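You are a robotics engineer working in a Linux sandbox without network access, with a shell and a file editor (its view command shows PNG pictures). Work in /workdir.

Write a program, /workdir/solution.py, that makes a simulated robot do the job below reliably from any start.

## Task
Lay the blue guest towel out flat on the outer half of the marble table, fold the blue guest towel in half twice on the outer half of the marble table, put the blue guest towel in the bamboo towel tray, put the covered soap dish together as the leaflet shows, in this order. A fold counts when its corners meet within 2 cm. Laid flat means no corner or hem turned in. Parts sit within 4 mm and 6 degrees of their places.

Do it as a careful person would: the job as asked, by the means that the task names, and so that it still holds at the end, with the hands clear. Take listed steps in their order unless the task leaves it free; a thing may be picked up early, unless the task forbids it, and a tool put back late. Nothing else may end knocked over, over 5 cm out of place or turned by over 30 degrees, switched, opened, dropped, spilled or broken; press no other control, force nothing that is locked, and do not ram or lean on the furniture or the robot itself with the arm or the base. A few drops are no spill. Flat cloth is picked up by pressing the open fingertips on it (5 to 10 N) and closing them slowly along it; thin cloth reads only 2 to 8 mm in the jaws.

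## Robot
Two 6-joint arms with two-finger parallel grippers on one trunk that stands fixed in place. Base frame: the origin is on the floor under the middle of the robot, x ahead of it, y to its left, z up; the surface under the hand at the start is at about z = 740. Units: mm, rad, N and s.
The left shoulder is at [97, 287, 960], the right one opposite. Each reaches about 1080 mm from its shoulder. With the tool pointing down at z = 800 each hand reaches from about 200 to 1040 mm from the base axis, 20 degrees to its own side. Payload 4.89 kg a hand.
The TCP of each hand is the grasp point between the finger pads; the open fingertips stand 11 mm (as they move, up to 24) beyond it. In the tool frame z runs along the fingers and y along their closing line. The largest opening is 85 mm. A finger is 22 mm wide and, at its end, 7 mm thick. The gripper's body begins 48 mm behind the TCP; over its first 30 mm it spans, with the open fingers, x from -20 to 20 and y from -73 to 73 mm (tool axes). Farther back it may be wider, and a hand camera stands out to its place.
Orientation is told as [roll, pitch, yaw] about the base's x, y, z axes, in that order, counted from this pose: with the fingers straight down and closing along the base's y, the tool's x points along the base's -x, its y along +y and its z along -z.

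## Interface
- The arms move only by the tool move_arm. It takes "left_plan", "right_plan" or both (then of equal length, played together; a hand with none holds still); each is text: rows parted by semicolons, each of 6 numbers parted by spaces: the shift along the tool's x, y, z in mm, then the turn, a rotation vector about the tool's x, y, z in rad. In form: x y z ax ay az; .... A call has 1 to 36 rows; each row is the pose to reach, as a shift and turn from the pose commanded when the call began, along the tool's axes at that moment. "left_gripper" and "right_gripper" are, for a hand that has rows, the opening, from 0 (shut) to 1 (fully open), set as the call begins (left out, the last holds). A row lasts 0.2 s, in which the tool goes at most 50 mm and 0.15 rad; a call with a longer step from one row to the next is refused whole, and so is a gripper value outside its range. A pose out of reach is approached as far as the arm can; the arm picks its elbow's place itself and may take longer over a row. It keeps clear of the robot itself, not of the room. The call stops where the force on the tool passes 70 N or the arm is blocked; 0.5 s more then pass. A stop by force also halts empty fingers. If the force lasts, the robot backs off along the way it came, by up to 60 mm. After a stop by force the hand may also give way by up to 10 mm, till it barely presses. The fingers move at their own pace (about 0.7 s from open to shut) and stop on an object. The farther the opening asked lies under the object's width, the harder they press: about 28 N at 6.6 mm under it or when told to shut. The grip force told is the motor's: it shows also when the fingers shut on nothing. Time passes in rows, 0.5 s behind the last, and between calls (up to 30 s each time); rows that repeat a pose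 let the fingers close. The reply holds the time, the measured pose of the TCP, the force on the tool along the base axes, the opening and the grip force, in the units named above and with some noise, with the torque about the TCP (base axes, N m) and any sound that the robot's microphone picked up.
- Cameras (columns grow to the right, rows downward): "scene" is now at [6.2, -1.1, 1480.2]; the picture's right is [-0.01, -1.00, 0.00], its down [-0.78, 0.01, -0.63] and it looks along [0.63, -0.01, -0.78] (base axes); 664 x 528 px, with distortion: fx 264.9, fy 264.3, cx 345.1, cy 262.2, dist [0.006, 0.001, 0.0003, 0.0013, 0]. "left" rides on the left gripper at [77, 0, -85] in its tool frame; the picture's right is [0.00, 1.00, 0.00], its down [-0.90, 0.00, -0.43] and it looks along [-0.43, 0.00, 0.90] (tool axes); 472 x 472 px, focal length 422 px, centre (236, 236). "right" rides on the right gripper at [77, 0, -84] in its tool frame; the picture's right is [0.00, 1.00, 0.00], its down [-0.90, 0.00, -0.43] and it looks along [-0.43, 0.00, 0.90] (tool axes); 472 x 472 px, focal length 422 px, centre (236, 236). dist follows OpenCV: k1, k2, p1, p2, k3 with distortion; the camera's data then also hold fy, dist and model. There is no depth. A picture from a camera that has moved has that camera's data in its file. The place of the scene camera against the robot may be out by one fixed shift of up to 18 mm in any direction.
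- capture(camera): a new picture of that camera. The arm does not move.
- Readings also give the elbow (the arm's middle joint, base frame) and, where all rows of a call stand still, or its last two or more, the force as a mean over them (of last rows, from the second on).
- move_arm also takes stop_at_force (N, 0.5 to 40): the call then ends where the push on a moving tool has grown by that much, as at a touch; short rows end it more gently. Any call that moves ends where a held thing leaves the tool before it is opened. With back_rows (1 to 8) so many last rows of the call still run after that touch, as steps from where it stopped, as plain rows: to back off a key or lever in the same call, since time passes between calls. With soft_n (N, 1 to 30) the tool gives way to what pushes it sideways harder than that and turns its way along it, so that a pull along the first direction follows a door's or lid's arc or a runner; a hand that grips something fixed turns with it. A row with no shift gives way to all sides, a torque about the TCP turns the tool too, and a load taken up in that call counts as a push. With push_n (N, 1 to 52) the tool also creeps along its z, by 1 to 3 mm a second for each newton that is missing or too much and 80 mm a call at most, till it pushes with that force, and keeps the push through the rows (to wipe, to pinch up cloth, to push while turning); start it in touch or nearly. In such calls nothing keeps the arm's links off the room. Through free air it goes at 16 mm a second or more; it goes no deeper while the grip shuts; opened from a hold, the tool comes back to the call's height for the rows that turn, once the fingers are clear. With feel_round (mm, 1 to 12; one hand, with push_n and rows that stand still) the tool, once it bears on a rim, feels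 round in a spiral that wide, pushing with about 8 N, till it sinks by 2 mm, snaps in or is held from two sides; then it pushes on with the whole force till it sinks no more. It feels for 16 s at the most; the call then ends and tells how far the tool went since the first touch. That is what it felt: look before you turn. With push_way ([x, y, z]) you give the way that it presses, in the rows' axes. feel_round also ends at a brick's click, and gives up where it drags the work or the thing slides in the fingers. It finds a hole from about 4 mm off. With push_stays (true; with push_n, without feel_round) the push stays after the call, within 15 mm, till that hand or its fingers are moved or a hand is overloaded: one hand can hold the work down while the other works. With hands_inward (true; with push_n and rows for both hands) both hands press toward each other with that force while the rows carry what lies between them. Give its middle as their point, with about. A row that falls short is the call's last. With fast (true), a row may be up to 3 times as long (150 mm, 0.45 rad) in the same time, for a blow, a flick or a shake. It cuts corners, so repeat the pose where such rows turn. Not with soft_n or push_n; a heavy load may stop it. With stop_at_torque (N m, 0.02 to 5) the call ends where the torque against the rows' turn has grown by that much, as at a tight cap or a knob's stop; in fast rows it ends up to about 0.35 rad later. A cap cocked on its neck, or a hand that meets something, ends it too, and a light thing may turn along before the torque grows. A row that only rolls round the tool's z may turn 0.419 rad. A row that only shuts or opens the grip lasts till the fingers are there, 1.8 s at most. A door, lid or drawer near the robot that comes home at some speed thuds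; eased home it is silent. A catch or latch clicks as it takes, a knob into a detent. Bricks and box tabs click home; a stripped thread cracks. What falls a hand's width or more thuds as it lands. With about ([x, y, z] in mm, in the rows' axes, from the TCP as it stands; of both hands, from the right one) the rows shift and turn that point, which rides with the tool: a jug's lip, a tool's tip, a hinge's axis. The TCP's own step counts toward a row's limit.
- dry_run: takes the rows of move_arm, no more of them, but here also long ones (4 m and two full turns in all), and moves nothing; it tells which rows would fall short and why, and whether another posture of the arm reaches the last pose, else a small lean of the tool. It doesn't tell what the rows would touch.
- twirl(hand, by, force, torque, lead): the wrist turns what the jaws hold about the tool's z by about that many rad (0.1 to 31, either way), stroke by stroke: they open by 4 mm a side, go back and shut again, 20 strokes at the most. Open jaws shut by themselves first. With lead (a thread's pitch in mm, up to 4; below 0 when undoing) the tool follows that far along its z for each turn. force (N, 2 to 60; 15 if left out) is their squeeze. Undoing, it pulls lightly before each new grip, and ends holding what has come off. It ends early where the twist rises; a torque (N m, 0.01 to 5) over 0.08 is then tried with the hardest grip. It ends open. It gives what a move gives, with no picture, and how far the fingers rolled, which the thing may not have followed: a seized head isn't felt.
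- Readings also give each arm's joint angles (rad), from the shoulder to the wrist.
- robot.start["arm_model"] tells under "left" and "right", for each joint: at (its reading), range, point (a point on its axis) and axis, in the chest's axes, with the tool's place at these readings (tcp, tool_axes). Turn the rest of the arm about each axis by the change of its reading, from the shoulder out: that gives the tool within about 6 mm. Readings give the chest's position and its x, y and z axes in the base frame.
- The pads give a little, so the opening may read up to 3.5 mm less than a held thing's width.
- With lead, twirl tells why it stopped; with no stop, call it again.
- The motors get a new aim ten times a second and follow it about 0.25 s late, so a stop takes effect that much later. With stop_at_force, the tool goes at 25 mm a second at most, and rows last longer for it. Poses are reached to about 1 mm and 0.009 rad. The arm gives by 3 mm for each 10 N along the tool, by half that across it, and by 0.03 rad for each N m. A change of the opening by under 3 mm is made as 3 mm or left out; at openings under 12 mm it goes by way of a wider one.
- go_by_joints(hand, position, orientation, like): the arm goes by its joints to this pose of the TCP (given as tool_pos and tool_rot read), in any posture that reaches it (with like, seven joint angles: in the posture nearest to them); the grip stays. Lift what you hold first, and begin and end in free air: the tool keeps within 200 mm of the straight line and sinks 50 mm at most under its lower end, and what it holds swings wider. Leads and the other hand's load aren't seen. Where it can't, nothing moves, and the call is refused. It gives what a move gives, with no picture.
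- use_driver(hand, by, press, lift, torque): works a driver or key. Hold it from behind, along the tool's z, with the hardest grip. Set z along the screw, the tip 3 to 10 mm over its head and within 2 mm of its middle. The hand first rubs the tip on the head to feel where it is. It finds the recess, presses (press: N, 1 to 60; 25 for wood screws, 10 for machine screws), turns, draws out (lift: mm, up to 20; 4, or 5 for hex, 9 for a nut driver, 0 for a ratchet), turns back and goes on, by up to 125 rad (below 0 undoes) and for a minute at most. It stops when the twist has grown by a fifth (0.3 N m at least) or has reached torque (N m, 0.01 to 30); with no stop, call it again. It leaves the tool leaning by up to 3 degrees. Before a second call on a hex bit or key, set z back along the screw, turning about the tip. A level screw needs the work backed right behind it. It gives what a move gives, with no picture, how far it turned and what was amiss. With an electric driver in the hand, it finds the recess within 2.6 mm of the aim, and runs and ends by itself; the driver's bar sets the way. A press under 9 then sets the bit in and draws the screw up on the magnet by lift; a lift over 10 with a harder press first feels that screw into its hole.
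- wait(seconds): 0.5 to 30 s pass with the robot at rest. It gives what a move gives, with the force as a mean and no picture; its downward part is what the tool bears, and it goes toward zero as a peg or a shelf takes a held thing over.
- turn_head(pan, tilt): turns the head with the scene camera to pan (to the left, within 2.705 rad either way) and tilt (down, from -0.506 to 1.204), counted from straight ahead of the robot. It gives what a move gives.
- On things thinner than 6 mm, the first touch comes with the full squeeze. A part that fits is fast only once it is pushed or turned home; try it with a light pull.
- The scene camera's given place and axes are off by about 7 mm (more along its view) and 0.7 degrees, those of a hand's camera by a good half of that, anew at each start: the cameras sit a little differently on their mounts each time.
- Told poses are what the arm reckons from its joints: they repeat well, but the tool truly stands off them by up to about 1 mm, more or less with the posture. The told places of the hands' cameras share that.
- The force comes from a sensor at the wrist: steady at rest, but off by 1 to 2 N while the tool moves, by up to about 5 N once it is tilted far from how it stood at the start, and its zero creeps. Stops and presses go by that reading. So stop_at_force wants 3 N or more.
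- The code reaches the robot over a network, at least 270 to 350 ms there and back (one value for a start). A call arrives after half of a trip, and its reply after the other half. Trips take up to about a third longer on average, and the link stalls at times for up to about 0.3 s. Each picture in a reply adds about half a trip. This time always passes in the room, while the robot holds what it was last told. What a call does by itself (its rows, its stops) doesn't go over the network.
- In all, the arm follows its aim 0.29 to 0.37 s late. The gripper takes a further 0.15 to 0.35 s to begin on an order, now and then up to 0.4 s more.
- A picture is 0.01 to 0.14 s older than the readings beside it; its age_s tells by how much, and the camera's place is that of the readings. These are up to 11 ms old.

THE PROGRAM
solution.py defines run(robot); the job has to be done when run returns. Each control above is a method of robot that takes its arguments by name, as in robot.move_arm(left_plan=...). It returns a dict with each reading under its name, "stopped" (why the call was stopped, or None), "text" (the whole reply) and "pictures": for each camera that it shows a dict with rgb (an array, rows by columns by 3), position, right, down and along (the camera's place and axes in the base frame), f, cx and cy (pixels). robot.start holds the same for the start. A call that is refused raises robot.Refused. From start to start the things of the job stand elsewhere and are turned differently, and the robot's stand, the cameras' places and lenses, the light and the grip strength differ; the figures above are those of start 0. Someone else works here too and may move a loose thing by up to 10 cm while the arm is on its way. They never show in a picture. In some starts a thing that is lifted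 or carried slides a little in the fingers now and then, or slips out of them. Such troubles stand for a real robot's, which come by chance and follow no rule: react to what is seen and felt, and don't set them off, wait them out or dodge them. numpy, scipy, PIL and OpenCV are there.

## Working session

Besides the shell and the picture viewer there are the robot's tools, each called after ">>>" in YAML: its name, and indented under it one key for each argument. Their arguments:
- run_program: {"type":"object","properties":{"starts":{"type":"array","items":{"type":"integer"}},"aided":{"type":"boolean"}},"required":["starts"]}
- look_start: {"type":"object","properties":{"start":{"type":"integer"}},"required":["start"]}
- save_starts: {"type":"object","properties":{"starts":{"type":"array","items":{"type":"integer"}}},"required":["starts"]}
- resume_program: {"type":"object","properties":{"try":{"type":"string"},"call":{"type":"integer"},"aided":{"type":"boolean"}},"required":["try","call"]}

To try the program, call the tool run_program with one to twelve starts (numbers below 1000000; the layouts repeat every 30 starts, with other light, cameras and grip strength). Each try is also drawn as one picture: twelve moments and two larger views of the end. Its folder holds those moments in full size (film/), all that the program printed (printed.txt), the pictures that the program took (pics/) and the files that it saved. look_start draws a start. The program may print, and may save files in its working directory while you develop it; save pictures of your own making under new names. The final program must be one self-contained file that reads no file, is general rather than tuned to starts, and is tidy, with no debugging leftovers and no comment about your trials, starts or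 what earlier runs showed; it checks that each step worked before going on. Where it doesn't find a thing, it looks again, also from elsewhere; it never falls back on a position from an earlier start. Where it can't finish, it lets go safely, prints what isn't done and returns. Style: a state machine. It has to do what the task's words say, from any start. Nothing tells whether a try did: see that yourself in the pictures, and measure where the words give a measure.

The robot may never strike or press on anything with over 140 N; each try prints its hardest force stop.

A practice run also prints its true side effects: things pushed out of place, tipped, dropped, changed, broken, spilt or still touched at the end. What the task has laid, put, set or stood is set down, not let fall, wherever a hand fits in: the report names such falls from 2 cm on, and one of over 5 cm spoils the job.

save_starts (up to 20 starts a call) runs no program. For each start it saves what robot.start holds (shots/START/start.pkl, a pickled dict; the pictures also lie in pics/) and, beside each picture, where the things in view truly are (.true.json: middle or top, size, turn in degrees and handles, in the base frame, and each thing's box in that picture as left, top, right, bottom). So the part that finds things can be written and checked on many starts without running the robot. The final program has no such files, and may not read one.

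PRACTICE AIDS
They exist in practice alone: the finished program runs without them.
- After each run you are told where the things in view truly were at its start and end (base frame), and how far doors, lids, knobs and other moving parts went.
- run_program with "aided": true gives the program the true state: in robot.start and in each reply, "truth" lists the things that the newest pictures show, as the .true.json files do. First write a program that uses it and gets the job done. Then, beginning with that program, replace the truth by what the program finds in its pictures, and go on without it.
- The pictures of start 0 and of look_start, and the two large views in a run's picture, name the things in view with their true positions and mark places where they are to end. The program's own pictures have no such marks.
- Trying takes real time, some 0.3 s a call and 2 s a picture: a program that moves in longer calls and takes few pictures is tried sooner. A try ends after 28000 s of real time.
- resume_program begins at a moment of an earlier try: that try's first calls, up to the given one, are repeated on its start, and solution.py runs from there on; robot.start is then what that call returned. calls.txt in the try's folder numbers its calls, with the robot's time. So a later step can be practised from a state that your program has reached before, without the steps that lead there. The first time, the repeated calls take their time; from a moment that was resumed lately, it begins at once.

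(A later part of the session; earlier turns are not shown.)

```bash
cd /workdir && cat src/d_towel.py src/e_arms.py
```

```text
# ---------------------------------------------------------------- the towel

TOWEL_LENGTH, TOWEL_WIDTH = 448.0, 298.0
LAYER = 6.5

End = namedtuple('End', 'middle width')
Tip = namedtuple('Tip', 'place inward clutter')


class Cloth:
    """The towel's outline in a chart."""

    def __init__(self, chart, mask):
        self.chart = chart
        contour = max(cv2.findContours(mask.astype(np.uint8), cv2.RETR_EXTERNAL, cv2.CHAIN_APPROX_NONE)[0], key=len)
        self.mask = cv2.drawContours(np.zeros(mask.shape, np.uint8), [contour], -1, 1, cv2.FILLED) > 0
        cells = contour[:, 0, ::-1]
        in_view = cv2.erode(chart.seen.astype(np.uint8), np.ones((7, 7)), borderValue=0)[tuple(cells.T)] > 0
        self.whole = bool(in_view.all())
        self.outline = chart.place(cells[in_view])
        self.middle = chart.points[self.mask].mean(0)
        self.area = self.mask.sum() * chart.cell ** 2
        self.depth = cv2.distanceTransform(self.mask.astype(np.uint8), cv2.DIST_L2, 5) * chart.cell
        self.box, self.length, self.width = chart.box(self.mask)

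    def around(self, point, radius):
        """Share of the disc round a point that the cloth covers, and the way to that cloth's middle."""
        offsets = np.mgrid[-radius:radius:25j, -radius:radius:25j, 0:1].reshape(3, -1).T
        offsets = offsets[np.linalg.norm(offsets, axis=1) <= radius]
        covered = self.chart.read(self.mask, point + offsets)
        return covered.mean(), unit(covered @ offsets)

    def tips(self):
        """The points that stick out of the outline; a free, smooth corner has little clutter."""
        hull = cv2.convexHull(self.outline[:, :2].astype(np.float32), returnPoints=False)[:, 0]
        sharpness = [(self.around(point, 22)[0] + self.around(point, 45)[0], k) for k, point in
                     enumerate(self.outline[hull])]
        tips = []
        for score, k in sorted(sharpness):
            point = self.outline[hull[k]]
            if score < 0.8 and all(distance(point, tip.place) > 60 for tip in tips):
                crowding = np.mean([self.around(point, radius)[0] for radius in (45, 90)])
                tips.append(Tip(point, self.around(point, 45)[1], crowding + self.wrinkles(point)))
        return tips

    def ends_near(self, tip):
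        """Whether the cloth still reaches up to a tip that was seen before, and no farther."""
        within, beyond = self.chart.read(self.mask, tip.place + np.outer((24, -26), tip.inward))
        return within > 0.5 > beyond

    def wrinkles(self, point):
        """How uneven the cloth's shading is near a point."""
        inner = cv2.erode(self.mask.astype(np.uint8), np.ones((7, 7))) > 0
        inner &= np.linalg.norm(self.chart.points - point, axis=-1) < 65
        slope = np.hypot(*np.gradient(shading(self.chart.rgb), self.chart.cell))
        return float(min(4 * slope[inner].mean(), 0.12)) if inner.any() else 0.12

    def hem_between(self, one, other):
        """Whether the outline runs straight between two points, for the length of one of the towel's edges."""
        line, aside = np.linspace(one, other, 16)[1:-1], 14 * unit(np.cross(other - one, UP))
        contrast = self.chart.read(self.mask, line + aside) - self.chart.read(self.mask, line - aside)
        length = distance(one[:2], other[:2])
        return abs(contrast.mean()) > 0.75 and min(abs(length + 10 - edge) for edge in (TOWEL_LENGTH, TOWEL_WIDTH)) < 28

    def lengthwise(self):
        """The direction of the long side, pointing to the left."""
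        return self.box.axes[:, 0] * np.sign(self.box.axes[1, 0] or 1)

    def end(self, outward):
        """The middle of the edge that faces outward and the cloth's width near it, or None if not in view."""
        across = np.cross(UP, outward)
        ahead, aside = self.outline @ outward, self.outline @ across
        depth = ahead.max() - ahead
        flanks = aside[(depth > 30) & (depth < 90)]
        if len(flanks) < 20 or np.ptp(flanks) < 80:
            return None
        split = (flanks.min() + flanks.max()) / 2
        low, high = np.median(flanks[flanks < split]), np.median(flanks[flanks > split])
        edge = ahead[(depth < 60) & (abs(aside - (low + high) / 2) < 0.35 * (high - low))]
        if len(edge) < 20:
            return None
        return End(at(edge.mean() * outward + (low + high) / 2 * across, TABLE_Z), float(high - low))

    def corner(self, first, second, near):
        """Where the two straight edges next to a corner meet, and how much of its tip is missing.

        first and second are roughly the edges' outward normals; near is roughly the corner.
        """
        nearby = self.outline[np.linalg.norm((self.outline - near)[:, :2], axis=1) < 110]
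        if len(nearby) < 20:
            return None, np.inf
        tip = nearby[np.argmax(nearby @ (first + second))]
        lines = []
        for normal, along in ((first, second), (second, first)):
            back, inset = (tip - nearby) @ along, (tip - nearby) @ normal
            edge = (back > 12) & (back < 70) & (inset < back)
            if edge.sum() < 8:
                return None, np.inf
            lines.append(np.polyfit(back[edge], inset[edge], 1))
        (slope_a, inset_a), (slope_b, inset_b) = lines
        insets = np.linalg.solve([[1, -slope_a], [-slope_b, 1]], [inset_a, inset_b])
        point = tip - insets[0] * first - insets[1] * second
        return point, distance(point, tip) + 30 * abs(slope_a + slope_b)

    def corners(self):
        """The four corners in turn, the first two on one short side, and the worst flaw among them."""
        along, across = self.box.axes[:, 0], self.box.axes[:, 1]
        found = [self.corner(a * along, b * across, to_base(self.box, (a * self.length / 2, b * self.width / 2, 0)))
                 for a, b in ((1, 1), (1, -1), (-1, -1), (-1, 1))]
        return [point for point, _ in found], max(flaw for _, flaw in found)

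    def lies_flat(self):
        corners, flaw = self.corners()
        if not self.whole or flaw > 20:
            return False
        sides = np.linalg.norm(corners - np.roll(corners, -1, 0), axis=1)
        return bool((sides > np.tile([TOWEL_WIDTH - 20, TOWEL_LENGTH - 28], 2)).all()
                    and self.area > 0.9 * TOWEL_LENGTH * TOWEL_WIDTH)

    def lies_folded(self):
        return 0.85 * self.length * self.width < self.area < 0.65 * TOWEL_LENGTH * TOWEL_WIDTH

    def shows_inner_hem(self):
        """Whether a hem lies well inside the outline. It shows as a thin dark line in a fine chart."""
        light = np.log(self.chart.rgb[..., 1:].mean(-1) + 10)
        thin = np.clip(cv2.GaussianBlur(light, (0, 0), 1.5) - cv2.GaussianBlur(light, (0, 0), 0.6), -0.03, 0.03)
        for angle in np.radians(np.arange(0, 180, 7.5)):
            x, y = int(round(15 * np.cos(angle))), int(round(15 * np.sin(angle)))
            line = cv2.line(np.zeros((31, 31), np.float32), (15 - x, 15 - y), (15 + x, 15 + y), 1)
            if cv2.filter2D(thin * (self.depth > 24), -1, line / line.sum()).max() > 0.023:
                return True
        return False


def find_cloth(views, middle, z, size=(560, 760), cell=1.5):
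    chart = Chart(views, middle, size, z, cell)
    blue = blueness(chart.rgb)
    patches = chart.blobs(blue > 45, 4000, speck=3)
    if not patches:
        return None
    return Cloth(chart, chart.blobs(blue > 0.45 * np.median(blue[patches[0]]), 4000, speck=3)[0])


def find_tips(views, middle):
    """Tips of the towel's outline; those that two cameras show are placed where their rays meet."""
    sightings = []
    for view in views:
        cloth = find_cloth([view], middle, TABLE_Z + LAYER)
        sightings += [(tip, view) for tip in (cloth.tips() if cloth else [])]
    tips = []
    for tip, view in sorted(sightings, key=lambda entry: distance(entry[0].place, entry[1].camera.place)):
        if any(distance(tip.place[:2], known.place[:2]) < 55 for known in tips):
            continue
        ray = view.camera.place - tip.place
        for twin, other in sightings:
            if other is not view and distance(twin.place, tip.place) < 55:
                rays = np.c_[ray, twin.place - other.camera.place]
                shares = np.linalg.lstsq(rays, twin.place - tip.place, rcond=None)[0]
                if distance(rays @ shares, twin.place - tip.place) < 10:
                    rise = np.clip(shares[0] * ray[2], 0, 40)
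                    tip = Tip(tip.place + ray * rise / ray[2], tip.inward, (tip.clutter + twin.clutter) / 2)
                break
        tips.append(tip)
    return sorted(tips, key=lambda tip: tip.clutter)


class Layers:
    """The open corner of the folded towel in close pictures, explained as four slabs, the lowest first.

    A slab is given by x, y, z of its tip and the slants of its two hems, in axes that run inward from the corner.
    """
    USUAL = np.array([(2, 12, 3, 0, 0), (2, 0, 9, 0, 0), (2, 1, 14.8, 0, 0), (2, 14, 23, 0, 0)])
    THICKNESS = 4.8

    def __init__(self, views, corner):
        grid = 2 * np.moveaxis(np.mgrid[-31:32, -31:32], 0, -1)
        windows = [(view, view.project(to_base(corner, (8, 12, 12))) + grid) for view in views]
        self.foot, over = (np.array([to_own(corner, view.locate(pixels, corner.place[2] + z))
                                     for view, pixels in windows], np.float32) for z in (0, 1))
        self.slope = over - self.foot
        weight = np.array([view.sees(pixels) for view, pixels in windows]) * np.exp(-(grid ** 2).sum(-1) / 3500)
        blue = np.array([view.sample(blueness, pixels) > 45 for view, pixels in windows])
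        light = np.array([view.sample(shading, pixels) for view, pixels in windows])
        steps = np.array([abs(np.roll(light, -1, axis) - light) for axis in (1, 2)])
        edges = np.minimum(1.4 * steps * np.hypot(*steps) / ((steps ** 2).sum(0) + 0.12 ** 2), 1)
        self.costs = weight * np.array([0.25 - 0.5 * blue, *(0.35 - edges)])

    def faces(self, index, slabs):
        """For each of some trial slabs, its pixels numbered by the face that they show."""
        x, y, z, slant_x, slant_y = slabs.T.astype(np.float32)[..., None, None, None]
        faces = 0
        for face, height in ((1, z - self.THICKNESS / 2), (2, z + self.THICKNESS / 2)):
            u, v = (self.foot[..., axis] + self.slope[..., axis] * height - tip for axis, tip in enumerate((x, y)))
            faces = np.maximum(faces, ((u > slant_x * v) & (v > slant_y * u)) * np.uint8(2 * index + face))
        return faces

    def misfit(self, faces):
        """Slabs are to cover what is blue, and their faces are to part where the picture has edges."""
        covered, down, across = self.costs
        terms = ((faces > 0, covered), (faces[:, :, 1:] != faces[:, :, :-1], down[:, :-1]),
                 (faces[..., 1:] != faces[..., :-1], across[..., :-1]))
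        return sum(np.tensordot(where.astype(np.float32), cost.astype(np.float32), 3) for where, cost in terms)

    def oddness(self, stacks):
        off = stacks - self.USUAL
        terms = (np.diff(off[..., :2], axis=1) / ((4, 5), (9, 9), (8, 5)), off[..., 2] / (0.5, 1, 1.5, 2.5),
                 off[..., 3:] / 0.1)
        return sum((term ** 2).reshape(len(off), -1).sum(1) for term in terms)

    def tips(self):
        """Where the four tips lie, by a search that moves one slab at a time in ever smaller steps."""
        slabs, scatter = self.USUAL, np.random.default_rng(0)
        for step in (12, 12, 8, 5, 3, 2, 1.2):
            for index in (3, 2, 1, 0):
                trials = np.tile(slabs, (400, 1, 1))
                trials[1:, index] += scatter.normal(0, (step, step, 0.8, 0.06, 0.06), (399, 5))
                rest = np.max([self.faces(other, slabs[[other]]) for other in range(4) if other != index], 0)
                faces = np.maximum(self.faces(index, trials[:, index]), rest)
                slabs = trials[np.argmin(self.misfit(faces) + 3 * self.oddness(trials))]
        return slabs[:, :2]

    def spread(self):
        tips = self.tips()
        return float(np.linalg.norm(tips[:, None] - tips, axis=-1).max())


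# ---------------------------------------------------------------- the arms

OPEN = 85.0
SIDE = {'left': 1, 'right': -1}
PAN_AXIS = {'left': np.array([60.0, 420.0, 960.0]), 'right': np.array([60.0, -420.0, 960.0])}
REACH = (168.0, 790.0)      # the range of an arm's stretch

Leg = namedtuple('Leg', 'poses step', defaults=[45.0])


class Interrupted(Exception):
    """A motion ended before its goal."""


def lean(axes, way, angle):
    """The tool's axes with the wrist leaned toward a level direction."""
    return turn(angle * np.cross(UP, way)) @ axes


def stretch(hand, pose):
    """How far the arm's first wrist joint is from the shoulder at this pose."""
    wrist = to_base(pose, -242 * UP)
    forward, aside = turn(arm_bearing(hand, wrist) * UP).T[:2]
    out = wrist - 100 * unit(np.cross(pose.axes[:, 2], aside)) - PAN_AXIS[hand]
    return np.hypot(out @ forward, out[2])


def aiming(hand, own, point, axes):
    """Pose that has a point of the tool at a point of the room, leaned no more than the arm's reach demands."""
    least, most = REACH
    way = unit(at(PAN_AXIS[hand] - point, 0)) * np.sign(stretch(hand, Pose(point - axes @ own, axes)) - least)
    for angle in np.arange(0, 1.15, 0.02):
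        leaned = lean(axes, way, angle)
        pose = Pose(point - leaned @ own, leaned)
        if least < stretch(hand, pose) < most:
            break
    return pose


def reaching(hand, tips, axes, opening=0.0):
    """Pose with the fingertips at a point."""
    return aiming(hand, fingertip(opening) * UP, tips, axes)


def viewpoint(hand, target, away, axes):
    """Pose whose camera has the target in the part of the picture that is clear of the fingers."""
    return aiming(hand, to_base(CAMERA, away * unit([0, -0.17, 1])), target, axes)


def arm_bearing(hand, place):
    """The yaw of the tool at this place when the wrist is in the middle of its range."""
    out = at(place - PAN_AXIS[hand], 0)
    return heading(out) + SIDE[hand] * np.arcsin(134.0 / max(distance(out, 0), 134.0))


def unwound_yaw(hand, pose):
    """The tool's yaw, counted so that it changes smoothly over the wrist's range."""
    bearing = arm_bearing(hand, pose.place)
    return bearing + wrap(heading(-pose.axes[:, 0]) - bearing)


def turning(hand, start, goal):
    """The spin about the vertical, the way round that the wrist's range allows, and the tilt from pose to pose."""
    spin = unwound_yaw(hand, goal) - unwound_yaw(hand, start)
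    return spin, turn_between(turn(spin * UP) @ start.axes, goal.axes)


def between(hand, start, goal, share):
    spin, tilt = turning(hand, start, goal)
    axes = turn(share * spin * UP) @ start.axes @ turn(share * tilt)
    return Pose(start.place + share * (goal.place - start.place), axes)


def closing_along(way, near):
    """Axes of a downward tool that closes along a level direction, with its yaw near the given one."""
    return downward(near + wrap(heading(way) - np.pi / 2 - near, np.pi))


class Arms:
    """Moves the hands by poses in the base frame and takes their cameras' pictures."""

    def __init__(self, robot):
        self.robot = robot
        self.readings = dict(robot.start)
        self.aim = {hand: self.tool(hand) for hand in HANDS}
        self.grip = {hand: OPEN for hand in HANDS}
        self.calibration = {hand: UNCALIBRATED for hand in HANDS}

    def tool(self, hand):
        roll, pitch, yaw = self.readings[hand + '_tool_rot']
        return Pose(np.array(self.readings[hand + '_tool_pos'], float), downward(yaw, pitch, roll))

    def opening(self, hand):
        return self.readings[hand + '_width']

    def fingertips(self, hand):
        return to_base(self.tool(hand), UP * fingertip(self.opening(hand)))

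    def holds(self, hand):
        return self.opening(hand) > self.grip[hand] + 1.2

    def support(self, hand):
        """The force with which the hand bears on what is under it."""
        return self.readings[hand + '_ft_force'][2]

    def look(self, hand):
        """A picture from the hand at rest. It also tells the tool's pose better than the readings do."""
        picture = self.robot.capture(camera=hand)['pictures'][hand]
        if self.opening(hand) > OPEN - 1 and self.calibration[hand].share < 0.95:
            self.calibration[hand] = max(self.calibration[hand], calibrate(picture), key=lambda found: found.share)
        view = View(picture, self.calibration[hand], self.opening(hand))
        self.aim[hand] = view.tool
        return view

    def look_from(self, poses):
        """Pictures from the given poses, with the fingers open."""
        self.move(Leg(poses), grip={hand: OPEN for hand in poses}, hold=1)
        for _ in range(2):
            if min(self.opening(hand) for hand in poses) < OPEN - 1:
                self.stay(poses, 2)
        return [self.look(hand) for hand in poses]

    def plan(self, hand, path):
        aim = self.aim[hand]
        rows = [np.r_[to_own(aim, pose.place), turn_between(aim.axes, pose.axes)] for pose in path]
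        return '; '.join(' '.join('%.4f' % value for value in row) for row in rows)

    def can_do(self, *legs):
        plans = {hand + '_plan': self.plan(hand, path[::-1 - len(path) // 12][::-1])
                 for hand, path in self.rows(legs).items()}
        try:
            return 'fall short' not in self.robot.dry_run(**plans)['text']
        except self.robot.Refused:
            return False

    def play(self, paths, grip=None, **options):
        """One call of the robot. Returns why it ended early, if it did."""
        for hand, path in paths.items():
            options[hand + '_plan'] = self.plan(hand, path)
        for hand, opening in (grip or {}).items():
            options[hand + '_gripper'] = opening / OPEN
        try:
            reply = self.robot.move_arm(**options)
        except self.robot.Refused as refusal:
            raise Interrupted(str(refusal))
        self.readings.update(reply)
        self.grip.update(grip or {})
        stop, pushing = reply['stopped'], 'push_n' in options
        for hand, path in paths.items():
            tool = self.tool(hand)
            if distance(tool.place, path[-1].place) > 14 or distance(turn_between(tool.axes, path[-1].axes), 0) > 0.1:
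                stop = stop or (None if pushing else 'the %s hand fell short' % hand)
        for hand in HANDS if stop else paths:
            self.aim[hand] = self.tool(hand) if stop or pushing else paths[hand][-1]
        return stop

    def stay(self, hands, rows=1, opening=None, **options):
        grip = None if opening is None else {hand: opening for hand in hands}
        return self.play({hand: [self.aim[hand]] * rows for hand in hands}, grip, **options)

    def rows(self, legs):
        """The legs cut into rows short enough for the robot."""
        now = {hand: self.aim[hand] for leg in legs for hand in leg.poses}
        paths = {hand: [] for hand in now}
        for leg in legs:
            goal, count = {**now, **leg.poses}, 1
            for hand, start in now.items():
                spin, tilt = turning(hand, start, goal[hand])
                need = max(distance(start.place, goal[hand].place) / leg.step, (abs(spin) + distance(tilt, 0)) / 0.145)
                count = max(count, int(np.ceil(need - 1e-3)))
            for hand, start in now.items():
                paths[hand] += [between(hand, start, goal[hand], row / count) for row in range(1, count + 1)]
            now = goal
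        return paths

    def move(self, *legs, grip=None, hold=0):
        paths = {hand: path + path[-1:] * hold for hand, path in self.rows(legs).items()}
        for first in range(0, max(map(len, paths.values())), 36):
            stop = self.play({hand: path[first:first + 36] for hand, path in paths.items()}, grip)
            if stop:
                raise Interrupted(stop)

    def feel(self, leg, force):
        """Move till the force grows by so much. Returns whether it did."""
        stop = self.play({hand: path[:36] for hand, path in self.rows([leg]).items()}, stop_at_force=force)
        if stop and 'force' not in stop and 'push' not in stop:
            raise Interrupted(stop)
        return bool(stop)

    def rise(self, hands, z):
        """Lift the hands that are lower than z straight up to it."""
        poses = {hand: shifted(self.aim[hand], UP * (z - self.aim[hand].place[2]))
                 for hand in hands if self.aim[hand].place[2] < z - 1}
        if poses:
            self.move(Leg(poses))

    def press(self, hands, force):
        """Let the hands sink till they bear on what is under them."""
        for _ in range(4):
            self.stay(hands, 3, push_n=force)
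            if min(self.support(hand) for hand in hands) > 0.45 * force:
                break

    def pinch(self, poses, opening, least=1.2):
        """Press the open fingertips on cloth and shut them along it. Returns whether all hands hold enough."""
        above = {hand: shifted(pose, 60 * UP) for hand, pose in poses.items()}
        self.move(Leg(above), Leg(poses, 30), grip={hand: opening for hand in poses})
        self.press(poses, 7)
        self.stay(poses, 2, opening=0, push_n=7)
        if all(self.opening(hand) > least for hand in poses):
            return True
        self.release(poses, opening)
        return False

    def release(self, hands, opening, back=45.0):
        """Open the fingers and draw them back along their length."""
        self.stay(hands, opening=opening)
        self.move(Leg({hand: shifted(self.aim[hand], -back * self.aim[hand].axes[:, 2]) for hand in hands}, 15))


def dragging(ends, axes, way, length, run, floor, last, step):
    """Legs that lay hanging cloth down: its hem is drawn along the floor for run, then the rest is paid out.

    ends and axes give each hand's last fingertip place and orientation, last its height over the floor.
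    """
    stations = ((-run, length + 40, 45), (-run, length + 12, 30), (15 - run, length - 15, 15),
                (0.12 * length, length - 30, step), (0.44 * length, 0.68 * length, step),
                (0.72 * length, 0.33 * length, step), (length - 30, last + 16, step), (length, last, 12))
    return [Leg({hand: reaching(hand, at(end + way * (along - length), floor + max(height, last)), axes[hand])
                 for hand, end in ends.items()}, pace) for along, height, pace in stations]
```

```bash
cd /workdir && cat src/a_geometry.py src/b_pictures.py src/c_things.py
```

```text
"""Lay out, fold and stow the guest towel, then put the covered soap dish together.

The job runs as a state machine (class Job). Every state looks first, acts, and
leaves it to a fresh look to decide what comes next. All seeing is done with the
two hand cameras, whose mounts are calibrated on the outline of the open fingers.
Lengths are in mm, angles in rad, forces in N, places in the base frame.
"""
from collections import namedtuple

import cv2
import numpy as np
from scipy.ndimage import map_coordinates
from scipy.spatial.transform import Rotation

HANDS = ('left', 'right')
AHEAD, LEFT, UP = np.eye(3)
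TABLE_Z = 740.0

Pose = namedtuple('Pose', 'place axes')


class Trouble(Exception):
    """The job cannot be carried on."""


# ---------------------------------------------------------------- geometry

def unit(vector):
    vector = np.asarray(vector, float)
    return vector / max(np.linalg.norm(vector), 1e-9)


def distance(a, b):
    return float(np.linalg.norm(np.asarray(a) - b))


def at(point, z):
    """The point moved to the height z."""
    return np.array([point[0], point[1], z], float)


def wrap(angle, period=2 * np.pi):
    return (angle + period / 2) % period - period / 2


def turn(vector):
    return Rotation.from_rotvec(vector).as_matrix()


def turn_between(a, b):
    """Rotation vector, in the axes a, that leads from a to b."""
    return Rotation.from_matrix(a.T @ b).as_rotvec()


def heading(vector):
    return float(np.arctan2(vector[1], vector[0]))


def tilt_of(pose):
    return float(np.arccos(np.clip(pose.axes[2, 2], -1, 1)))


def level(point, yaw=0.0):
    """Pose of a thing that stands upright."""
    return Pose(np.asarray(point, float), turn(yaw * UP))


def shifted(pose, shift):
    return Pose(pose.place + shift, pose.axes)


def to_base(pose, points):
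    return pose.place + np.asarray(points, float) @ pose.axes.T


def to_own(pose, points):
    return (np.asarray(points, float) - pose.place) @ pose.axes


def righted(pose, height):
    """The thing stood upright about the point of its axis at this height."""
    return level(to_base(pose, height * UP) - height * UP, heading(pose.axes[:, 0]))


def compose(outer, inner):
    return Pose(to_base(outer, inner.place), outer.axes @ inner.axes)


def inverse(pose):
    return Pose(-pose.place @ pose.axes, pose.axes.T)


def overlap(first, second, margin):
    """Whether two convex bodies, seen from above, come closer than about the margin."""
    angles = np.linspace(0, 2 * np.pi, 24, endpoint=False)
    ways = np.array([np.cos(angles), np.sin(angles)])
    return bool(((first[:, :2] @ ways).min(0) - (second[:, :2] @ ways).max(0)).max() < margin)


def downward(yaw=0.0, pitch=0.0, roll=0.0):
    """Axes of a tool that points down, turned as the robot tells orientations."""
    return Rotation.from_euler('xyz', [roll, pitch, yaw]).as_matrix() @ np.diag([-1.0, 1.0, -1.0])


def fingertip(opening):
    """How far the fingertips stand beyond the TCP."""
    return float(np.interp(opening, [0, 30, 50, 60, 70, 85], [24, 23.5, 21, 19, 16, 11]))


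def prism(length, width, radius, bottom, top, shift=(0, 0)):
    """Vertices of an upright prism with rounded corners."""
    angles = np.radians(np.arange(7.5, 360, 15))
    ring = np.c_[np.cos(angles), np.sin(angles)]
    ring = np.sign(ring) * [length / 2 - radius, width / 2 - radius] + radius * ring + shift
    return np.vstack([np.c_[ring, np.full(len(ring), z)] for z in (bottom, top)])


def rounded_block(length, width, radius, bottom, top, bevel):
    """Vertices of a prism whose upper and lower edges are rounded as well."""
    layers = []
    for angle in (0, np.pi / 6, np.pi / 3, np.pi / 2):
        inset, rise = bevel * (1 - np.cos(angle)), bevel * (1 - np.sin(angle))
        layers.append(prism(length - 2 * inset, width - 2 * inset, max(radius - inset, 0.1),
                            bottom + rise, top - rise))
    return np.vstack(layers)


# ---------------------------------------------------------------- pictures

CAMERA = Pose(np.array([77.0, 0.0, -84.8]),
              turn(np.radians(-25.5) * LEFT) @ np.array([[0.0, -1, 0], [1, 0, 0], [0, 0, 1]]))
EXACT_MOUNT = Pose(np.zeros(3), np.eye(3))

Calibration = namedtuple('Calibration', 'mount gains share')
UNCALIBRATED = Calibration(EXACT_MOUNT, np.ones(3), 0.0)


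def brightness(rgb):
    return rgb.mean(-1)


def darkness(rgb):
    return -rgb.mean(-1)


def shading(rgb):
    return np.log(brightness(rgb) + 10)


def blueness(rgb):
    red, green, blue = np.moveaxis(rgb, -1, 0)
    return 200 * (0.5 * (green + blue) - red) / (brightness(rgb) + 40)


def lilacness(rgb):
    red, green, blue = np.moveaxis(rgb, -1, 0)
    return 200 * np.maximum(np.minimum(0.5 * (red + blue), 1.25 * red) - green, 0) / (brightness(rgb) + 40)


def woodiness(rgb):
    red, _, blue = np.moveaxis(rgb, -1, 0)
    return 200 * np.maximum(red - blue, 0) / (brightness(rgb) + 40)


class View:
    """A hand camera's picture, with its colours and the camera's place corrected."""

    def __init__(self, picture, calibration=UNCALIBRATED, opening=85.0):
        axes = np.array([picture[key] for key in ('right', 'down', 'along')], float).T
        told = Pose(np.array(picture['position'], float), Rotation.from_matrix(axes).as_matrix())
        self.tool = compose(told, inverse(CAMERA))
        self.camera = compose(told, calibration.mount)
        self.focal = picture['f']
        self.centre = np.array([picture['cx'], picture['cy']]) - 0.5
        balanced = np.minimum(picture['rgb'] * calibration.gains, 255).astype(np.float32)
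        self.rgb = cv2.GaussianBlur(balanced, (0, 0), 0.7)
        self.channels = {}
        self.free = np.zeros(self.rgb.shape[:2], np.uint8)
        self.free[2:-2, 2:-2] = 1
        for side in (-1, 1):
            self.hide(self.tool, prism(25, 10, 1, -48, fingertip(opening) + 1.5, (0, side * (opening / 2 + 3.2))))
            self.hide(self.tool, prism(26, 30, 1, -48, fingertip(opening) - 10, (0, side * (opening / 2 + 18))))

    def hide(self, pose, vertices):
        """Mark the pixels that a convex body covers as not to be used."""
        pixels = np.rint(self.project(to_base(pose, vertices))).astype(np.int32)
        cv2.fillConvexPoly(self.free, cv2.convexHull(pixels), 0)

    def project(self, points):
        own = to_own(self.camera, points)
        return self.centre + self.focal * own[..., :2] / np.maximum(own[..., 2:], 1.0)

    def locate(self, pixels, z):
        """Where the rays through the pixels meet the height z."""
        pixels = (np.asarray(pixels, float) - self.centre) / self.focal
        rays = np.concatenate([pixels, np.ones_like(pixels[..., :1])], -1) @ self.camera.axes.T
        return self.camera.place + rays * (z - self.camera.place[2]) / rays[..., 2:]

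    def sees(self, pixels):
        return map_coordinates(self.free, np.moveaxis(pixels[..., ::-1], -1, 0), order=0) > 0

    def sample(self, channel, pixels):
        if channel not in self.channels:
            self.channels[channel] = channel(self.rgb)
        return map_coordinates(self.channels[channel], np.moveaxis(pixels[..., ::-1], -1, 0),
                               order=1, mode='nearest')

    def find_edges(self, channel, pixels, normals, reach, either_way=False):
        """Offsets along the normals to where the channel drops most, and the size of that drop."""
        steps = np.arange(-reach - 1.5, reach + 1.6, 0.5)
        profile = self.sample(channel, pixels[:, None] + normals[:, None] * steps[:, None])
        drop, steps = profile[:, :-4] - profile[:, 4:], steps[2:-2]
        if either_way:
            drop = abs(drop)
        best = 1 + (drop * np.exp(-0.5 * (steps / reach) ** 2))[:, 1:-1].argmax(1)
        before, peak, after = (drop[np.arange(len(drop)), best + k] for k in (-1, 0, 1))
        shift = np.clip((before - after) / np.minimum(2 * (before - 2 * peak + after), -1e-6), -1, 1)
        return steps[best] + 0.5 * shift, peak


class Chart:
    """The pictures of a level plane, put together as seen from straight above."""

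    def __init__(self, views, middle, size, z, cell=2.0):
        self.cell = cell
        self.corner = at(np.asarray(middle[:2]) - np.asarray(size) / 2, z)
        counts = (np.asarray(size) / cell).astype(int) + 1
        self.points = self.place(np.moveaxis(np.indices(counts), 0, -1))
        self.rgb = np.zeros(self.points.shape, np.float32)
        nearest = np.full(counts, np.inf)
        for view in views:
            pixels = view.project(self.points).astype(np.float32)
            away = np.linalg.norm(self.points - view.camera.place, axis=-1)
            use = (cv2.remap(view.free, pixels, None, cv2.INTER_NEAREST) > 0) & (away < nearest)
            self.rgb[use] = cv2.remap(view.rgb, pixels, None, cv2.INTER_LINEAR)[use]
            nearest[use] = away[use]
        self.seen = np.isfinite(nearest)

    def place(self, cells):
        cells = np.asarray(cells, float) * self.cell
        return self.corner + np.concatenate([cells, np.zeros_like(cells[..., :1])], -1)

    def read(self, layer, points):
        cells = (np.asarray(points)[..., :2] - self.corner[:2]) / self.cell
        return map_coordinates(layer.astype(np.float32), np.moveaxis(cells, -1, 0), order=1)

    def blobs(self, mask, least, most=np.inf, bridge=0.0, speck=4.0):
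        """Masks of the connected patches with an area in the given range, largest first."""
        mask = (mask & self.seen).astype(np.uint8)
        for operation, span in ((cv2.MORPH_OPEN, speck), (cv2.MORPH_CLOSE, bridge)):
            width = 2 * int(span / self.cell / 2) + 1
            mask = cv2.morphologyEx(mask, operation, cv2.getStructuringElement(cv2.MORPH_ELLIPSE, (width, width)))
        _, labels, stats, _ = cv2.connectedComponentsWithStats(mask)
        areas = stats[:, cv2.CC_STAT_AREA] * self.cell ** 2
        return [labels == k for k in np.argsort(-areas) if k and least <= areas[k] <= most]

    def rectangles(self, channel, size, contrast, count=1, yaws=np.radians(np.arange(0, 180, 7.5))):
        """Poses of the rectangles of this size whose four sides stand out best in a channel."""
        inner = cv2.erode(self.seen.astype(np.uint8), np.ones((5, 5)))
        slopes = [slope * inner for slope in np.gradient(cv2.GaussianBlur(channel(self.rgb), (0, 0), 1.0))]
        slopes = [cv2.GaussianBlur(slope / (np.hypot(*slopes) + contrast / 4), (0, 0), 0.8) for slope in slopes]
        rows, columns = self.seen.shape
        border = int(max(size[:2]) / self.cell)
        slopes = np.pad(np.array(slopes, np.float32), ((0, 0), (border, border), (border, border)))
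        best, best_yaw = np.zeros((rows, columns), np.float32), np.zeros((rows, columns))
        for yaw in yaws:
            axes, sides = turn(yaw * UP)[:2, :2].T, []
            for axis in (0, 1):
                outward = np.tensordot(axes[axis].astype(np.float32), slopes, 1)
                line = np.outer(np.linspace(-0.38, 0.38, 10), axes[1 - axis] * size[1 - axis])
                for sign in (-1, 1):
                    cells = border + np.rint((line + sign * axes[axis] * size[axis] / 2) / self.cell).astype(int)
                    sides.append(-sign / len(line) * sum(outward[i:i + rows, j:j + columns] for i, j in cells))
            score = 0.6 * np.mean(sides, 0) + 0.4 * np.min(sides, 0)
            best_yaw[score > best] = yaw
            best = np.maximum(best, score)
        found = []
        while len(found) < count and best.max() > 0.15:
            cell = np.unravel_index(best.argmax(), best.shape)
            found.append(level(self.points[cell], best_yaw[cell]))
            best[np.linalg.norm(self.points - self.points[cell], axis=-1) < 0.8 * size[1]] = 0
        return found

    def box(self, mask):
        """Pose, length and width of the smallest rectangle round a patch."""
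        middle, sides, angle = cv2.minAreaRect(self.points[mask][:, :2].astype(np.float32))
        yaw = np.radians(angle + (90 if sides[1] > sides[0] else 0))
        return level(at(middle, self.corner[2]), yaw), max(sides), min(sides)


def settle(pose, start, slack, pivot, terms, scale):
    """Robust least squares step that brings a body's points onto edges found in pictures.

    Each term holds a function from the pose to pixels, the edge pixels, their normals and
    weights. slack is how far the pose is expected to lie from start, along and about its own axes.
    """
    def moved(step):
        axes = pose.axes @ turn(step[3:])
        return Pose(to_base(pose, pivot + step[:3]) - axes @ pivot, axes)

    def misses(trial):
        return np.concatenate([((draw(trial) - edges) * normals).sum(1) for draw, edges, normals, _ in terms])

    weights = np.concatenate([term[3] for term in terms])
    stiffness = 1 / np.square(slack)
    now = misses(pose)
    slopes = np.array([(misses(moved(step)) - now) / step.sum() for step in np.diag([0.1] * 3 + [0.001] * 3)]).T
    drift = np.r_[to_own(start, to_base(pose, pivot)) - pivot, turn_between(start.axes, pose.axes)]
    step = np.zeros(6)
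    for _ in range(6):
        trusted = slopes.T * weights / (1 + ((now + slopes @ step) / scale) ** 2)
        step = -np.linalg.solve(trusted @ slopes + np.diag(stiffness), trusted @ now + stiffness * drift)
    return moved(step), abs(now + slopes @ step)


def finger_outline():
    """Points on the outline of the open fingers and a point inside for each, in the camera's axes."""
    points, ahead, inside = [], [], []
    for side in (-1, 1):
        for start, end, count in (((10.2, 44.1, 8.85), (10.2, 47.4, 8.85), 8),
                                  ((4, 42.6, 11.36), (-5, 42.6, 11.36), 12),
                                  ((-11, 42.6, 3), (-11, 42.6, -18), 24),
                                  ((11, 48.95, 4), (11, 48.95, 1), 5)):
            line = np.linspace(start, end, count) * [1, side, 1]
            points.append(line)
            ahead.append(line + unit(line[-1] - line[0]))
            inside.append(np.tile([0, 46 * side, -5], (count, 1)))
    return [to_own(CAMERA, np.vstack(group)) for group in (points, ahead, inside)]


def calibrate(picture):
    """A hand camera's mount error and white balance, both taken from its open grey fingers."""
    view = View(picture)
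    points, ahead, inside = finger_outline()

    def draw(mount, own=points):
        own = to_own(mount, own)
        return view.centre + view.focal * own[..., :2] / own[..., 2:]

    pixels = draw(EXACT_MOUNT)
    normals = (draw(EXACT_MOUNT, ahead) - pixels)[:, ::-1] * [1, -1]
    normals *= np.sign(((pixels - draw(EXACT_MOUNT, inside)) * normals).sum(1))[:, None]
    normals /= np.linalg.norm(normals, axis=1)[:, None]

    shifts = np.mgrid[-7:7.1:0.5, -7:7.1:0.5, -14:14.1:1.0].reshape(3, -1).T
    trials = draw(EXACT_MOUNT, points[::3] - shifts[:, None])
    within, without = (view.sample(brightness, trials + side * 2 * normals[::3]) for side in (-1, 1))
    score = np.clip(np.log((without + 20) / (within + 20)), -0.5, 0.8).sum(1)
    mount = Pose(shifts[score.argmax()], np.eye(3))
    for reach in (4, 3, 2):
        pixels = draw(mount)
        offsets, strength = view.find_edges(darkness, pixels, normals, reach)
        usable = (strength > 10) & (pixels < len(view.rgb) - 3).all(1) & (pixels > 2).all(1)
        term = (draw, pixels + normals * offsets[:, None], normals, 4.0 * usable)
        mount, miss = settle(mount, EXACT_MOUNT, [2.1, 2.1, 4.5, 0.005, 0.005, 0.005], np.zeros(3), [term], reach / 4)
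    pads = to_own(CAMERA, [(x, y, z) for x in range(-6, 7) for y in (-42.6, 42.6) for z in range(-15, 4)])
    columns, rows = np.clip(np.rint(draw(mount, pads)).astype(int), 0, len(view.rgb) - 1).T
    grey = np.median(view.rgb[rows, columns], 0) + 1
    return Calibration(mount, grey.max() / grey, float(np.mean(usable & (miss < 0.4))))


class Shape:
    """A rigid thing, as convex pieces that each stand out in one colour channel."""

    def __init__(self, size, *pieces):
        self.size = np.array(size, float)
        self.pieces = pieces
        self.vertices = np.vstack([piece[0] for piece in pieces])
        self.block = prism(*size[:2], 4, 0, size[2])

    def middle(self, pose):
        return to_base(pose, self.size * UP / 2)

    def outline(self, view, pose, spacing=3.0):
        """For each piece: points of its outline in the thing's axes, their pixels and outward normals."""
        for vertices, channel, contrast in self.pieces:
            pixels = view.project(to_base(pose, vertices))
            ring = cv2.convexHull(pixels.astype(np.float32), returnPoints=False)[:, 0]
            ring = np.r_[ring, ring[0]]
            sides = np.diff(pixels[ring], axis=0)
            lengths = np.linalg.norm(sides, axis=1) + 1e-9
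            run = np.r_[0, np.cumsum(lengths)]
            stations = np.linspace(0, run[-1], int(np.clip(run[-1] / spacing, 12, 200)), endpoint=False)
            side = np.searchsorted(run, stations, 'right') - 1
            points = np.array([np.interp(stations, run, column) for column in vertices[ring].T]).T
            normals = sides[side, ::-1] * [1, -1] / lengths[side, None]
            yield points, view.project(to_base(pose, points)), normals, channel, contrast

    def fit(self, views, start, slack, reaches=(6, 4, 2, 1.5)):
        """The pose near start that fits the pictures best, and the share of the outline found there.

        The outline is sought within each of the reaches (mm) in turn.
        """
        pose = start
        for reach in reaches:
            terms, sharp, owners, visible = [], [], [], []
            for index, view in enumerate(views):
                zoom = view.focal / distance(view.camera.place, pose.place)
                for points, pixels, normals, channel, contrast in self.outline(view, pose):
                    offsets, strength = view.find_edges(channel, pixels, normals, max(reach * zoom, 2.0), contrast < 0)
                    edges = pixels + normals * offsets[:, None]
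                    seen = view.sees(edges + 2 * normals) & view.sees(edges - 2 * normals)
                    weights = seen * np.clip(strength / abs(contrast) - 0.5, 0, 1)
                    terms.append((lambda trial, view=view, points=points: view.project(to_base(trial, points)),
                                  edges, normals, weights))
                    sharp.append(weights > 0.3)
                    visible.append(seen)
                    owners.append(np.full(len(points), index))
            pose, miss = settle(pose, start, slack, self.size * UP / 2, terms, max(reach * zoom / 3, 0.8))
        found = np.concatenate(sharp) & (miss < 1.5)
        owners, visible = np.concatenate(owners), np.concatenate(visible)
        shares = [found[owners == k].sum() / max(visible[owners == k].sum(), 0.4 * np.sum(owners == k))
                  for k in range(len(views))]
        return pose, float(min(shares))


# ---------------------------------------------------------------- rigid things

BOARD_TOP = TABLE_Z + 8
TRAY_FLOOR = TABLE_Z + 6

STANDING = (10, 10, 0.1, 0.001, 0.001, 0.1)
LYING = (10, 10, 5, 0.15, 0.15, 0.2)

TRAY = Shape((300, 220, 26), (prism(300, 220, 15, 0, 26), woodiness, 15))
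BOARD = Shape((340, 190, 8), (prism(340, 190, 12, 0, 8), darkness, 8))
DISH = Shape((130, 86, 20), (np.vstack([prism(130.2, 86, 14, 0, 5.7), prism(111, 67, 7, 6, 19.5)]), brightness, 8))
GRID = Shape((100, 56, 22), *[(prism(99.6, 8.1, 0.5, 14.5, 22, (0, side)), woodiness, 15)
                              for side in (-24, -8, 8, 24)])
SOAP = Shape((46, 34, 22), (rounded_block(46, 34, 5.8, 0, 22, 4.6), lilacness, 15))
KNOB = Shape((22, 22, 78), (rounded_block(22, 22, 11, 68, 78, 2), blueness, 25))
COVER = Shape((123, 79, 78), KNOB.pieces[0], (rounded_block(122.7, 79.6, 13.4, 0, 53.5, 4.8), brightness, -5))


def find_front_edge(views):
    """x of the table's front edge, where the picture turns from dark floor to bright marble."""
    middle = np.mean([view.tool.place for view in views], 0)
    chart = Chart(views, middle, (900, 900), TABLE_Z)
    light = np.log(brightness(chart.rgb) + 20)
    rise = np.where(chart.seen[4:] & chart.seen[:-4], np.clip(light[4:] - light[:-4], -0.8, 0.8), 0)
    score = cv2.GaussianBlur(rise.sum(1) * chart.cell, (1, 5), 0).ravel()
    if score.max() < 120:
        return None
    return float(chart.points[np.argmax(score > 0.6 * score.max()) + 4, 0, 0])


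def sight_front_edge(view, front, y_from, y_to):
    """x of the table's front edge along a stretch of it, from a close picture taken over the table."""
    points = np.linspace((front, y_from, TABLE_Z), (front, y_to, TABLE_Z), 30)
    pixels = view.project(points)
    outward = unit(view.project(points[0] - AHEAD) - pixels[0])
    offsets, strength = view.find_edges(brightness, pixels, np.tile(outward, (len(pixels), 1)), 10)
    edge = view.locate(pixels + np.outer(offsets, outward), TABLE_Z)[view.sees(pixels) & (strength > 15), 0]
    return float(np.median(edge)) if len(edge) > 10 else front


def table_chart(views, front, middle_y, width, z, cell=2.0):
    """Chart of the table's outer half, leaving out the floor that shows before its edge."""
    chart = Chart(views, (front + 200, middle_y), (460, width), z, cell)
    camera = views[0].camera.place
    hidden_by_edge = camera[0] + (front - camera[0]) * (camera[2] - z) / (camera[2] - TABLE_Z)
    chart.seen &= chart.points[..., 0] > hidden_by_edge + 3
    return chart


def find_tray(views, front):
    chart = table_chart(views, front, views[0].tool.place[1], 1100, TABLE_Z + 22, 4.0)
    for guess in chart.rectangles(woodiness, TRAY.size, 40, 2, np.radians(np.arange(50, 131, 4))):
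        start = Pose(at(guess.place, TABLE_Z), guess.axes)
        pose, share = TRAY.fit(views, start, STANDING, (15, 8, 4, 2))
        if share > 0.6:
            return pose
    return None


def find_board(views, front):
    chart = table_chart(views, front, views[0].tool.place[1], 900, BOARD_TOP, 3.0)
    for guess in chart.rectangles(darkness, BOARD.size, 20, 3, np.radians(np.arange(-20, 21, 2.5))):
        start = Pose(at(guess.place, TABLE_Z), guess.axes)
        pose, share = BOARD.fit(views, start, STANDING, (8, 4, 2))
        if share > 0.35:
            return pose
    return None


def best_fit(fits):
    return max(fits, key=lambda fit: fit[1])


def fit_any_yaw(shape, views, start):
    trials = [Pose(start.place, turn(yaw * UP) @ start.axes) for yaw in np.radians(np.arange(0, 180, 10))]
    return best_fit(shape.fit(views, trial, LYING, (7, 4, 2)) for trial in trials)


def fit_any_way_up(shape, views, middle):
    trials = [Pose(middle - axes @ (shape.size * UP / 2), axes) for axes in Rotation.random(90, 0).as_matrix()]
    pose, share = best_fit(shape.fit(views, trial, (15, 15, 15, 0.4, 0.4, 0.4), (14, 8, 4, 2)) for trial in trials)
    return (pose if pose.axes[2, 2] > 0 else compose(pose, Pose(shape.size * UP, turn(np.pi * AHEAD)))), share


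def spot(shape, view, front, board):
    """Rough poses of the things of one shape on and about the board, the clearest first."""
    mark, channel, height, contrast, count = {
        DISH: (DISH, brightness, 5, 15, 3), GRID: (GRID, woodiness, 16, 40, 1),
        SOAP: (SOAP, lilacness, 14, 25, 2), COVER: (KNOB, blueness, 72, 40, 1)}[shape]
    chart = table_chart([view], front, board.place[1], 640, BOARD_TOP + height)
    fits = []
    for guess in chart.rectangles(channel, mark.size, contrast, 4):
        start = Pose(at(guess.place, BOARD_TOP), guess.axes)
        pose, share = mark.fit([view], start, (10, 10, 2, 0.03, 0.03, 0.2))
        if share > 0.5:
            fits.append(fit_any_yaw(shape, [view], pose) if shape is COVER else (pose, share))
    found = [pose for pose, share in sorted(fits, key=lambda fit: -fit[1]) if share > 0.4]
    if shape is SOAP:
        for pose in found:
            chart.seen &= (abs(to_own(pose, chart.points)[..., :2]) > SOAP.size[:2] / 2 + 4).any(-1)
        patches = chart.blobs(lilacness(chart.rgb) > 16, 250, 5000, speck=8)
        found += [shifted(chart.box(patch)[0], -height * UP) for patch in patches]
    return found[:count]
```

```bash
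cd /workdir && cat dev/hook.py dev/ids.py; cat dev/mkres.py; ls runs | tail -30
```

```text
# ---- development hook (not part of the final program)
import builtins, pickle, time, traceback
_log=open('log.txt','w'); LOG=[]; TRUTH={}
np.set_printoptions(precision=1,suppress=True,linewidth=220)
def say(*a): builtins.print(*a,file=_log,flush=True)
def print(*a): say('!!',*a); builtins.print(*a)
class Spy:
    def __init__(s,robot): s.r=robot; s.start=robot.start; s.last=dict(robot.start); s.state=''; s.n=0; s.job=None
    def __getattr__(s,k): return getattr(s.r,k)
    def move_arm(s,**a):
        o=s.r.move_arm(**a); s.last.update(o); s.n+=1
        hs=[h for h in HANDS if h+'_plan' in a]
        say('  %3d %5.1f'%(s.n,o['t']),'%2d'%(a[hs[0]+'_plan'].count(';')+1),' | '.join('%s %s F%s g%d w%.1f'%(h[0],np.array(o[h+'_tool_pos']),np.round(o[h+'_ft_force']).astype(int),o[h+'_gripper_force'],o[h+'_width']) for h in hs),
            ' '.join(k for k in a if not k.startswith(HANDS)),(o['stopped'] or '')[:110])
        return o
    def capture(s,camera):
        o=s.r.capture(camera=camera); s.n+=1
        LOG.append(dict(tag=s.state,cam=camera,pic=o['pictures'][camera],truth=o.get('truth'),width=s.last.get(camera+'_width'),n=s.n,t=s.last['t']))
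        for t in o.get('truth') or []:
            if t['name']=='blue guest towel':
                C=np.array(t['own_corners']).astype(int)
                if TRUTH.get('C')!=C.tolist(): say('      towel',C.tolist(),t['lies_open'])
                TRUTH['C']=C.tolist()
        return o
def spread(C): return max(distance(a[:2],b[:2]) for a in C for b in C)
def result(tag):
    if 'C' not in TRUTH: return
    C=np.array(TRUTH['C'])
    if tag=='flat':
        m=C.mean(0); k=lambda a,b:int(np.argmax((C-m)@(a,b,0))); TRUTH['k']=[k(-1,1),k(1,1),k(1,-1),k(-1,-1)]; return
    C=C[TRUTH['k']]
    if tag=='F1': say('RESULT F1 left',C[1]-C[0],'right',C[2]-C[3],'base',C[0],C[3])
    else: say('RESULT',tag,C[2]-C[3],C[1]-C[3],C[0]-C[3],'base',C[3],'spread %.0f'%spread(C))
def _note(self,*a):
    if a[0]=='look':
        self.arms.robot.capture('right'); result(a[1])
        if 'k' in TRUTH: say('        in tool (base li ui t)',*to_own(self.arms.tool('right'),np.array(TRUTH['C'])[TRUTH['k'][::-1]]).round().astype(int))
        return
    if a[0]=='spread':
        E=[e for e in LOG[-3:] if e['tag']=='check_stack' and 'corner' not in e]; c=a[2]; cal=self.arms.calibration['right']; tray=c.place[2]>743
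        for e in E: e['corner']=((to_base(c,(6,8,12)),c.axes),c.place[2],'tray' if tray else 'F2',tuple(cal.mount),cal.gains)
        say('    SPREAD est %.1f true %.1f views %d'%(a[1],spread(np.array(TRUTH['C'])) if 'C' in TRUTH else -1,len(E))); return
    say('    NOTE',*[round(x,1) if isinstance(x,float) else x for x in a])
Job.note=_note
Job0={}
def _wrap(name):
    f=Job0[name]=getattr(Job,name)
    def g(self):
        self.arms.robot.state=name; say(name,'(call %d)'%self.arms.robot.n)
        if name=='fold_lengthwise': result('flat')
        if name=='take_corners': say('    NOTE true',[int(min(distance(t.place[:2],c[:2]) for c in np.array(TRUTH['C']))) for t in self.hold.tips.values()] if 'C' in TRUTH else '')
        out=f(self)
        if name=='find_surroundings': say('    front %.0f limit %.0f'%(self.front,self.limit))
        if name=='inspect_towel':
            K,fl=self.cloth.corners(); say('    whole',self.cloth.whole,'area %.3f flaw %.1f'%(self.cloth.area/448/298,fl),np.linalg.norm(K-np.roll(K,-1,0),axis=1) if fl<999 else '','fill %.2f'%(self.cloth.area/self.cloth.length/self.cloth.width),[(t.place,round(t.clutter,2)) for t in self.hold.tips.values()] if out==self.take_corners else '')
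        if name=='check_strip': result('F1')
        if name=='fold_across': result('F2')
        if name in('slide_to_edge','stow'): result(name)
        if name in('fold_across','stow') and self.cloth: say('    stack %.1f %.1f'%(self.cloth.length,self.cloth.width),self.cloth.whole)
        return ROUTE(self,name,out)
    g.__name__=name; setattr(Job,name,g)
for _n in 'survey find_surroundings make_room return_tray inspect_towel take_corners lay_out lay_in_line find_stack shake_out fold_lengthwise check_strip draw_strip_aside fold_across check_stack slide_to_edge stow check_tray find_dish fetch_part look_for_part place_part check_part recover finish'.split():
    if hasattr(Job,_n): _wrap(_n)
_fit=Shape.fit
def _fit2(self,views,start,slack,*a):
    p,q=_fit(self,views,start,slack,*a); import sys
    who=sys._getframe(1).f_code.co_name
    if who.startswith('<'): who=sys._getframe(2).f_code.co_name; who=sys._getframe(3).f_code.co_name if who=='best_fit' else who
    if who in('examine','place_part','check_part','find_dish','slide_tray'):
        nm=[k for k in('TRAY','DISH','GRID','SOAP','COVER') if globals()[k] is self][0]
        say('    fit',nm,self.middle(p),'yaw %.1f tilt %.1f q %.2f'%(np.degrees(heading(p.axes[:,0])),np.degrees(tilt_of(p)),q),'d',to_own(start,self.middle(p))-self.size*UP/2)
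        tn={'DISH':'china soap dish','GRID':'bamboo drain grid','SOAP':'lavender guest soap','COVER':'china soap dish cover'}.get(nm)
        T=[t for t in LOG[-1]['truth'] or [] if t['name']==tn]
        if T: t=min(T,key=lambda t:distance(t['centre'],self.middle(p))); say('        true',t['centre'],t['yaw'],t['tilt'],'err',self.middle(p)-t['centre'])
        LOG[-1].setdefault('fits',[]).append((nm,tuple(start),tuple(p),q,len(views)))
    return p,q
Shape.fit=_fit2
_play=Arms.play
def _play2(self,paths,grip=None,**o):
    stop=_play(self,paths,grip,**o)
    if stop and 'short' in stop:
        for h,p in paths.items(): say('    SHORT',h,p[-1].place,self.tool(h).place,turn_between(self.tool(h).axes,p[-1].axes)*57.3,np.array(self.readings[h+'_joint angles'])*57.3)
        say('    TEXT',self.readings['text'][:700].replace('\n',' / '))
    return stop
Arms.play=_play2
def ROUTE(job,name,out): return out
def SETUP(job,robot): pass
def run(robot):
    t0=time.time(); spy=Spy(robot); job=Job(spy); SETUP(job,robot)
    try: job.run()
    except Exception: say(traceback.format_exc()); builtins.print(traceback.format_exc()[-600:])
    finally: pickle.dump(LOG,open('log.pkl','wb')); say('wall %.0f'%(time.time()-t0))
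IDS=[(0, [611.0, -11.0]), (1, [704.0, 136.0]), (2, [543.0, 25.0]), (3, [493.0, 239.0]), (4, [607.0, 2.0]), (5, [536.0, 144.0]), (6, [628.0, 132.0]), (7, [593.0, 151.0]), (8, [642.0, 87.0]), (9, [691.0, 61.0]), (10, [487.0, 90.0]), (11, [548.0, 130.0]), (12, [613.0, 166.0]), (13, [639.0, 171.0]), (14, [635.0, 183.0]), (15, [738.0, 155.0]), (16, [625.0, 141.0]), (17, [702.0, 62.0]), (18, [575.0, 110.0]), (19, [695.0, 121.0]), (20, [640.0, 104.0]), (21, [614.0, 179.0]), (22, [599.0, 114.0]), (23, [726.0, 19.0]), (24, [494.0, 95.0]), (25, [716.0, 62.0]), (26, [506.0, 39.0]), (27, [580.0, 203.0]), (28, [654.0, 180.0]), (29, [704.0, -4.0])]
def which(robot):
    c=[t for t in robot.start['truth'] if t['name']=='blue guest towel'][0]['centre']
    return min(IDS,key=lambda r:distance(r[1],c[:2]))[0]
"""table of resume points: after F2 (tag F2) or after the strip check (tag F1)"""
import sys,re,glob,pickle
tab={}; 
for d in sorted(sum([glob.glob(f'/workdir/runs/{r}_*') for r in sys.argv[1].split(',')],[])):
    T=open(d+'/log.txt').read(); calls=[l.split() for l in open(d+'/calls.txt') if l[0].isdigit()]
    L=pickle.load(open(d+'/log.pkl','rb'))
    front,limit=map(float,re.search(r'front (\d+) limit (\d+)',T).groups())
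    for tag,state in (('F2','slide_to_edge'),('F1','fold_across'),('end','return_tray')):
      for m in list(re.finditer(r'^%s \(call (\d+)\)'%state,T,re.M)):
        prev=re.findall(r'^([a-z_]+) \(call',T[:m.start()],re.M)[-1]
        if prev==state: continue
        moves=re.findall(r'^ +(\d+) +([\d.]+) +\d+ [lr] ',T[:m.start()],re.M)
        n,t=moves[-2 if tag=='F2' else -1]
        c=[c for c in calls if c[3]=='move_arm' and abs(float(c[1])-float(t))<.06][0]
        tray=[x for e in L if e['n']<=int(m.group(1)) for x in e['truth'] or [] if x['name']=='bamboo towel tray'][-1]
        tow=[x for e in L if e['n']<=int(m.group(1)) for x in e['truth'] or [] if x['name']=='blue guest towel'][-1]
        name=d.split('/')[-1]
        print(tag,name,c[0],t,end=' | ')
        tab['%.1f'%float(t)]=(name,tag,front,limit,tray['centre'][:2],tray['yaw'],tow['own_corners'],tow['centre'])
    print()
open('/workdir/dev/restab.py','w').write('RES='+repr(tab)+'\n')
020_start6
020_start8
020_start9
021_start31
021_start33
021_start34
021_start37
021_start42
021_start43
021_start44
021_start45
021_start46
021_start47
021_start49
021_start51
022_start44
023_start31
024_start46
025_start30
025_start32
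025_start35
025_start36
025_start38
025_start39
025_start40
025_start41
025_start53
025_start54
025_start55
025_start56
```

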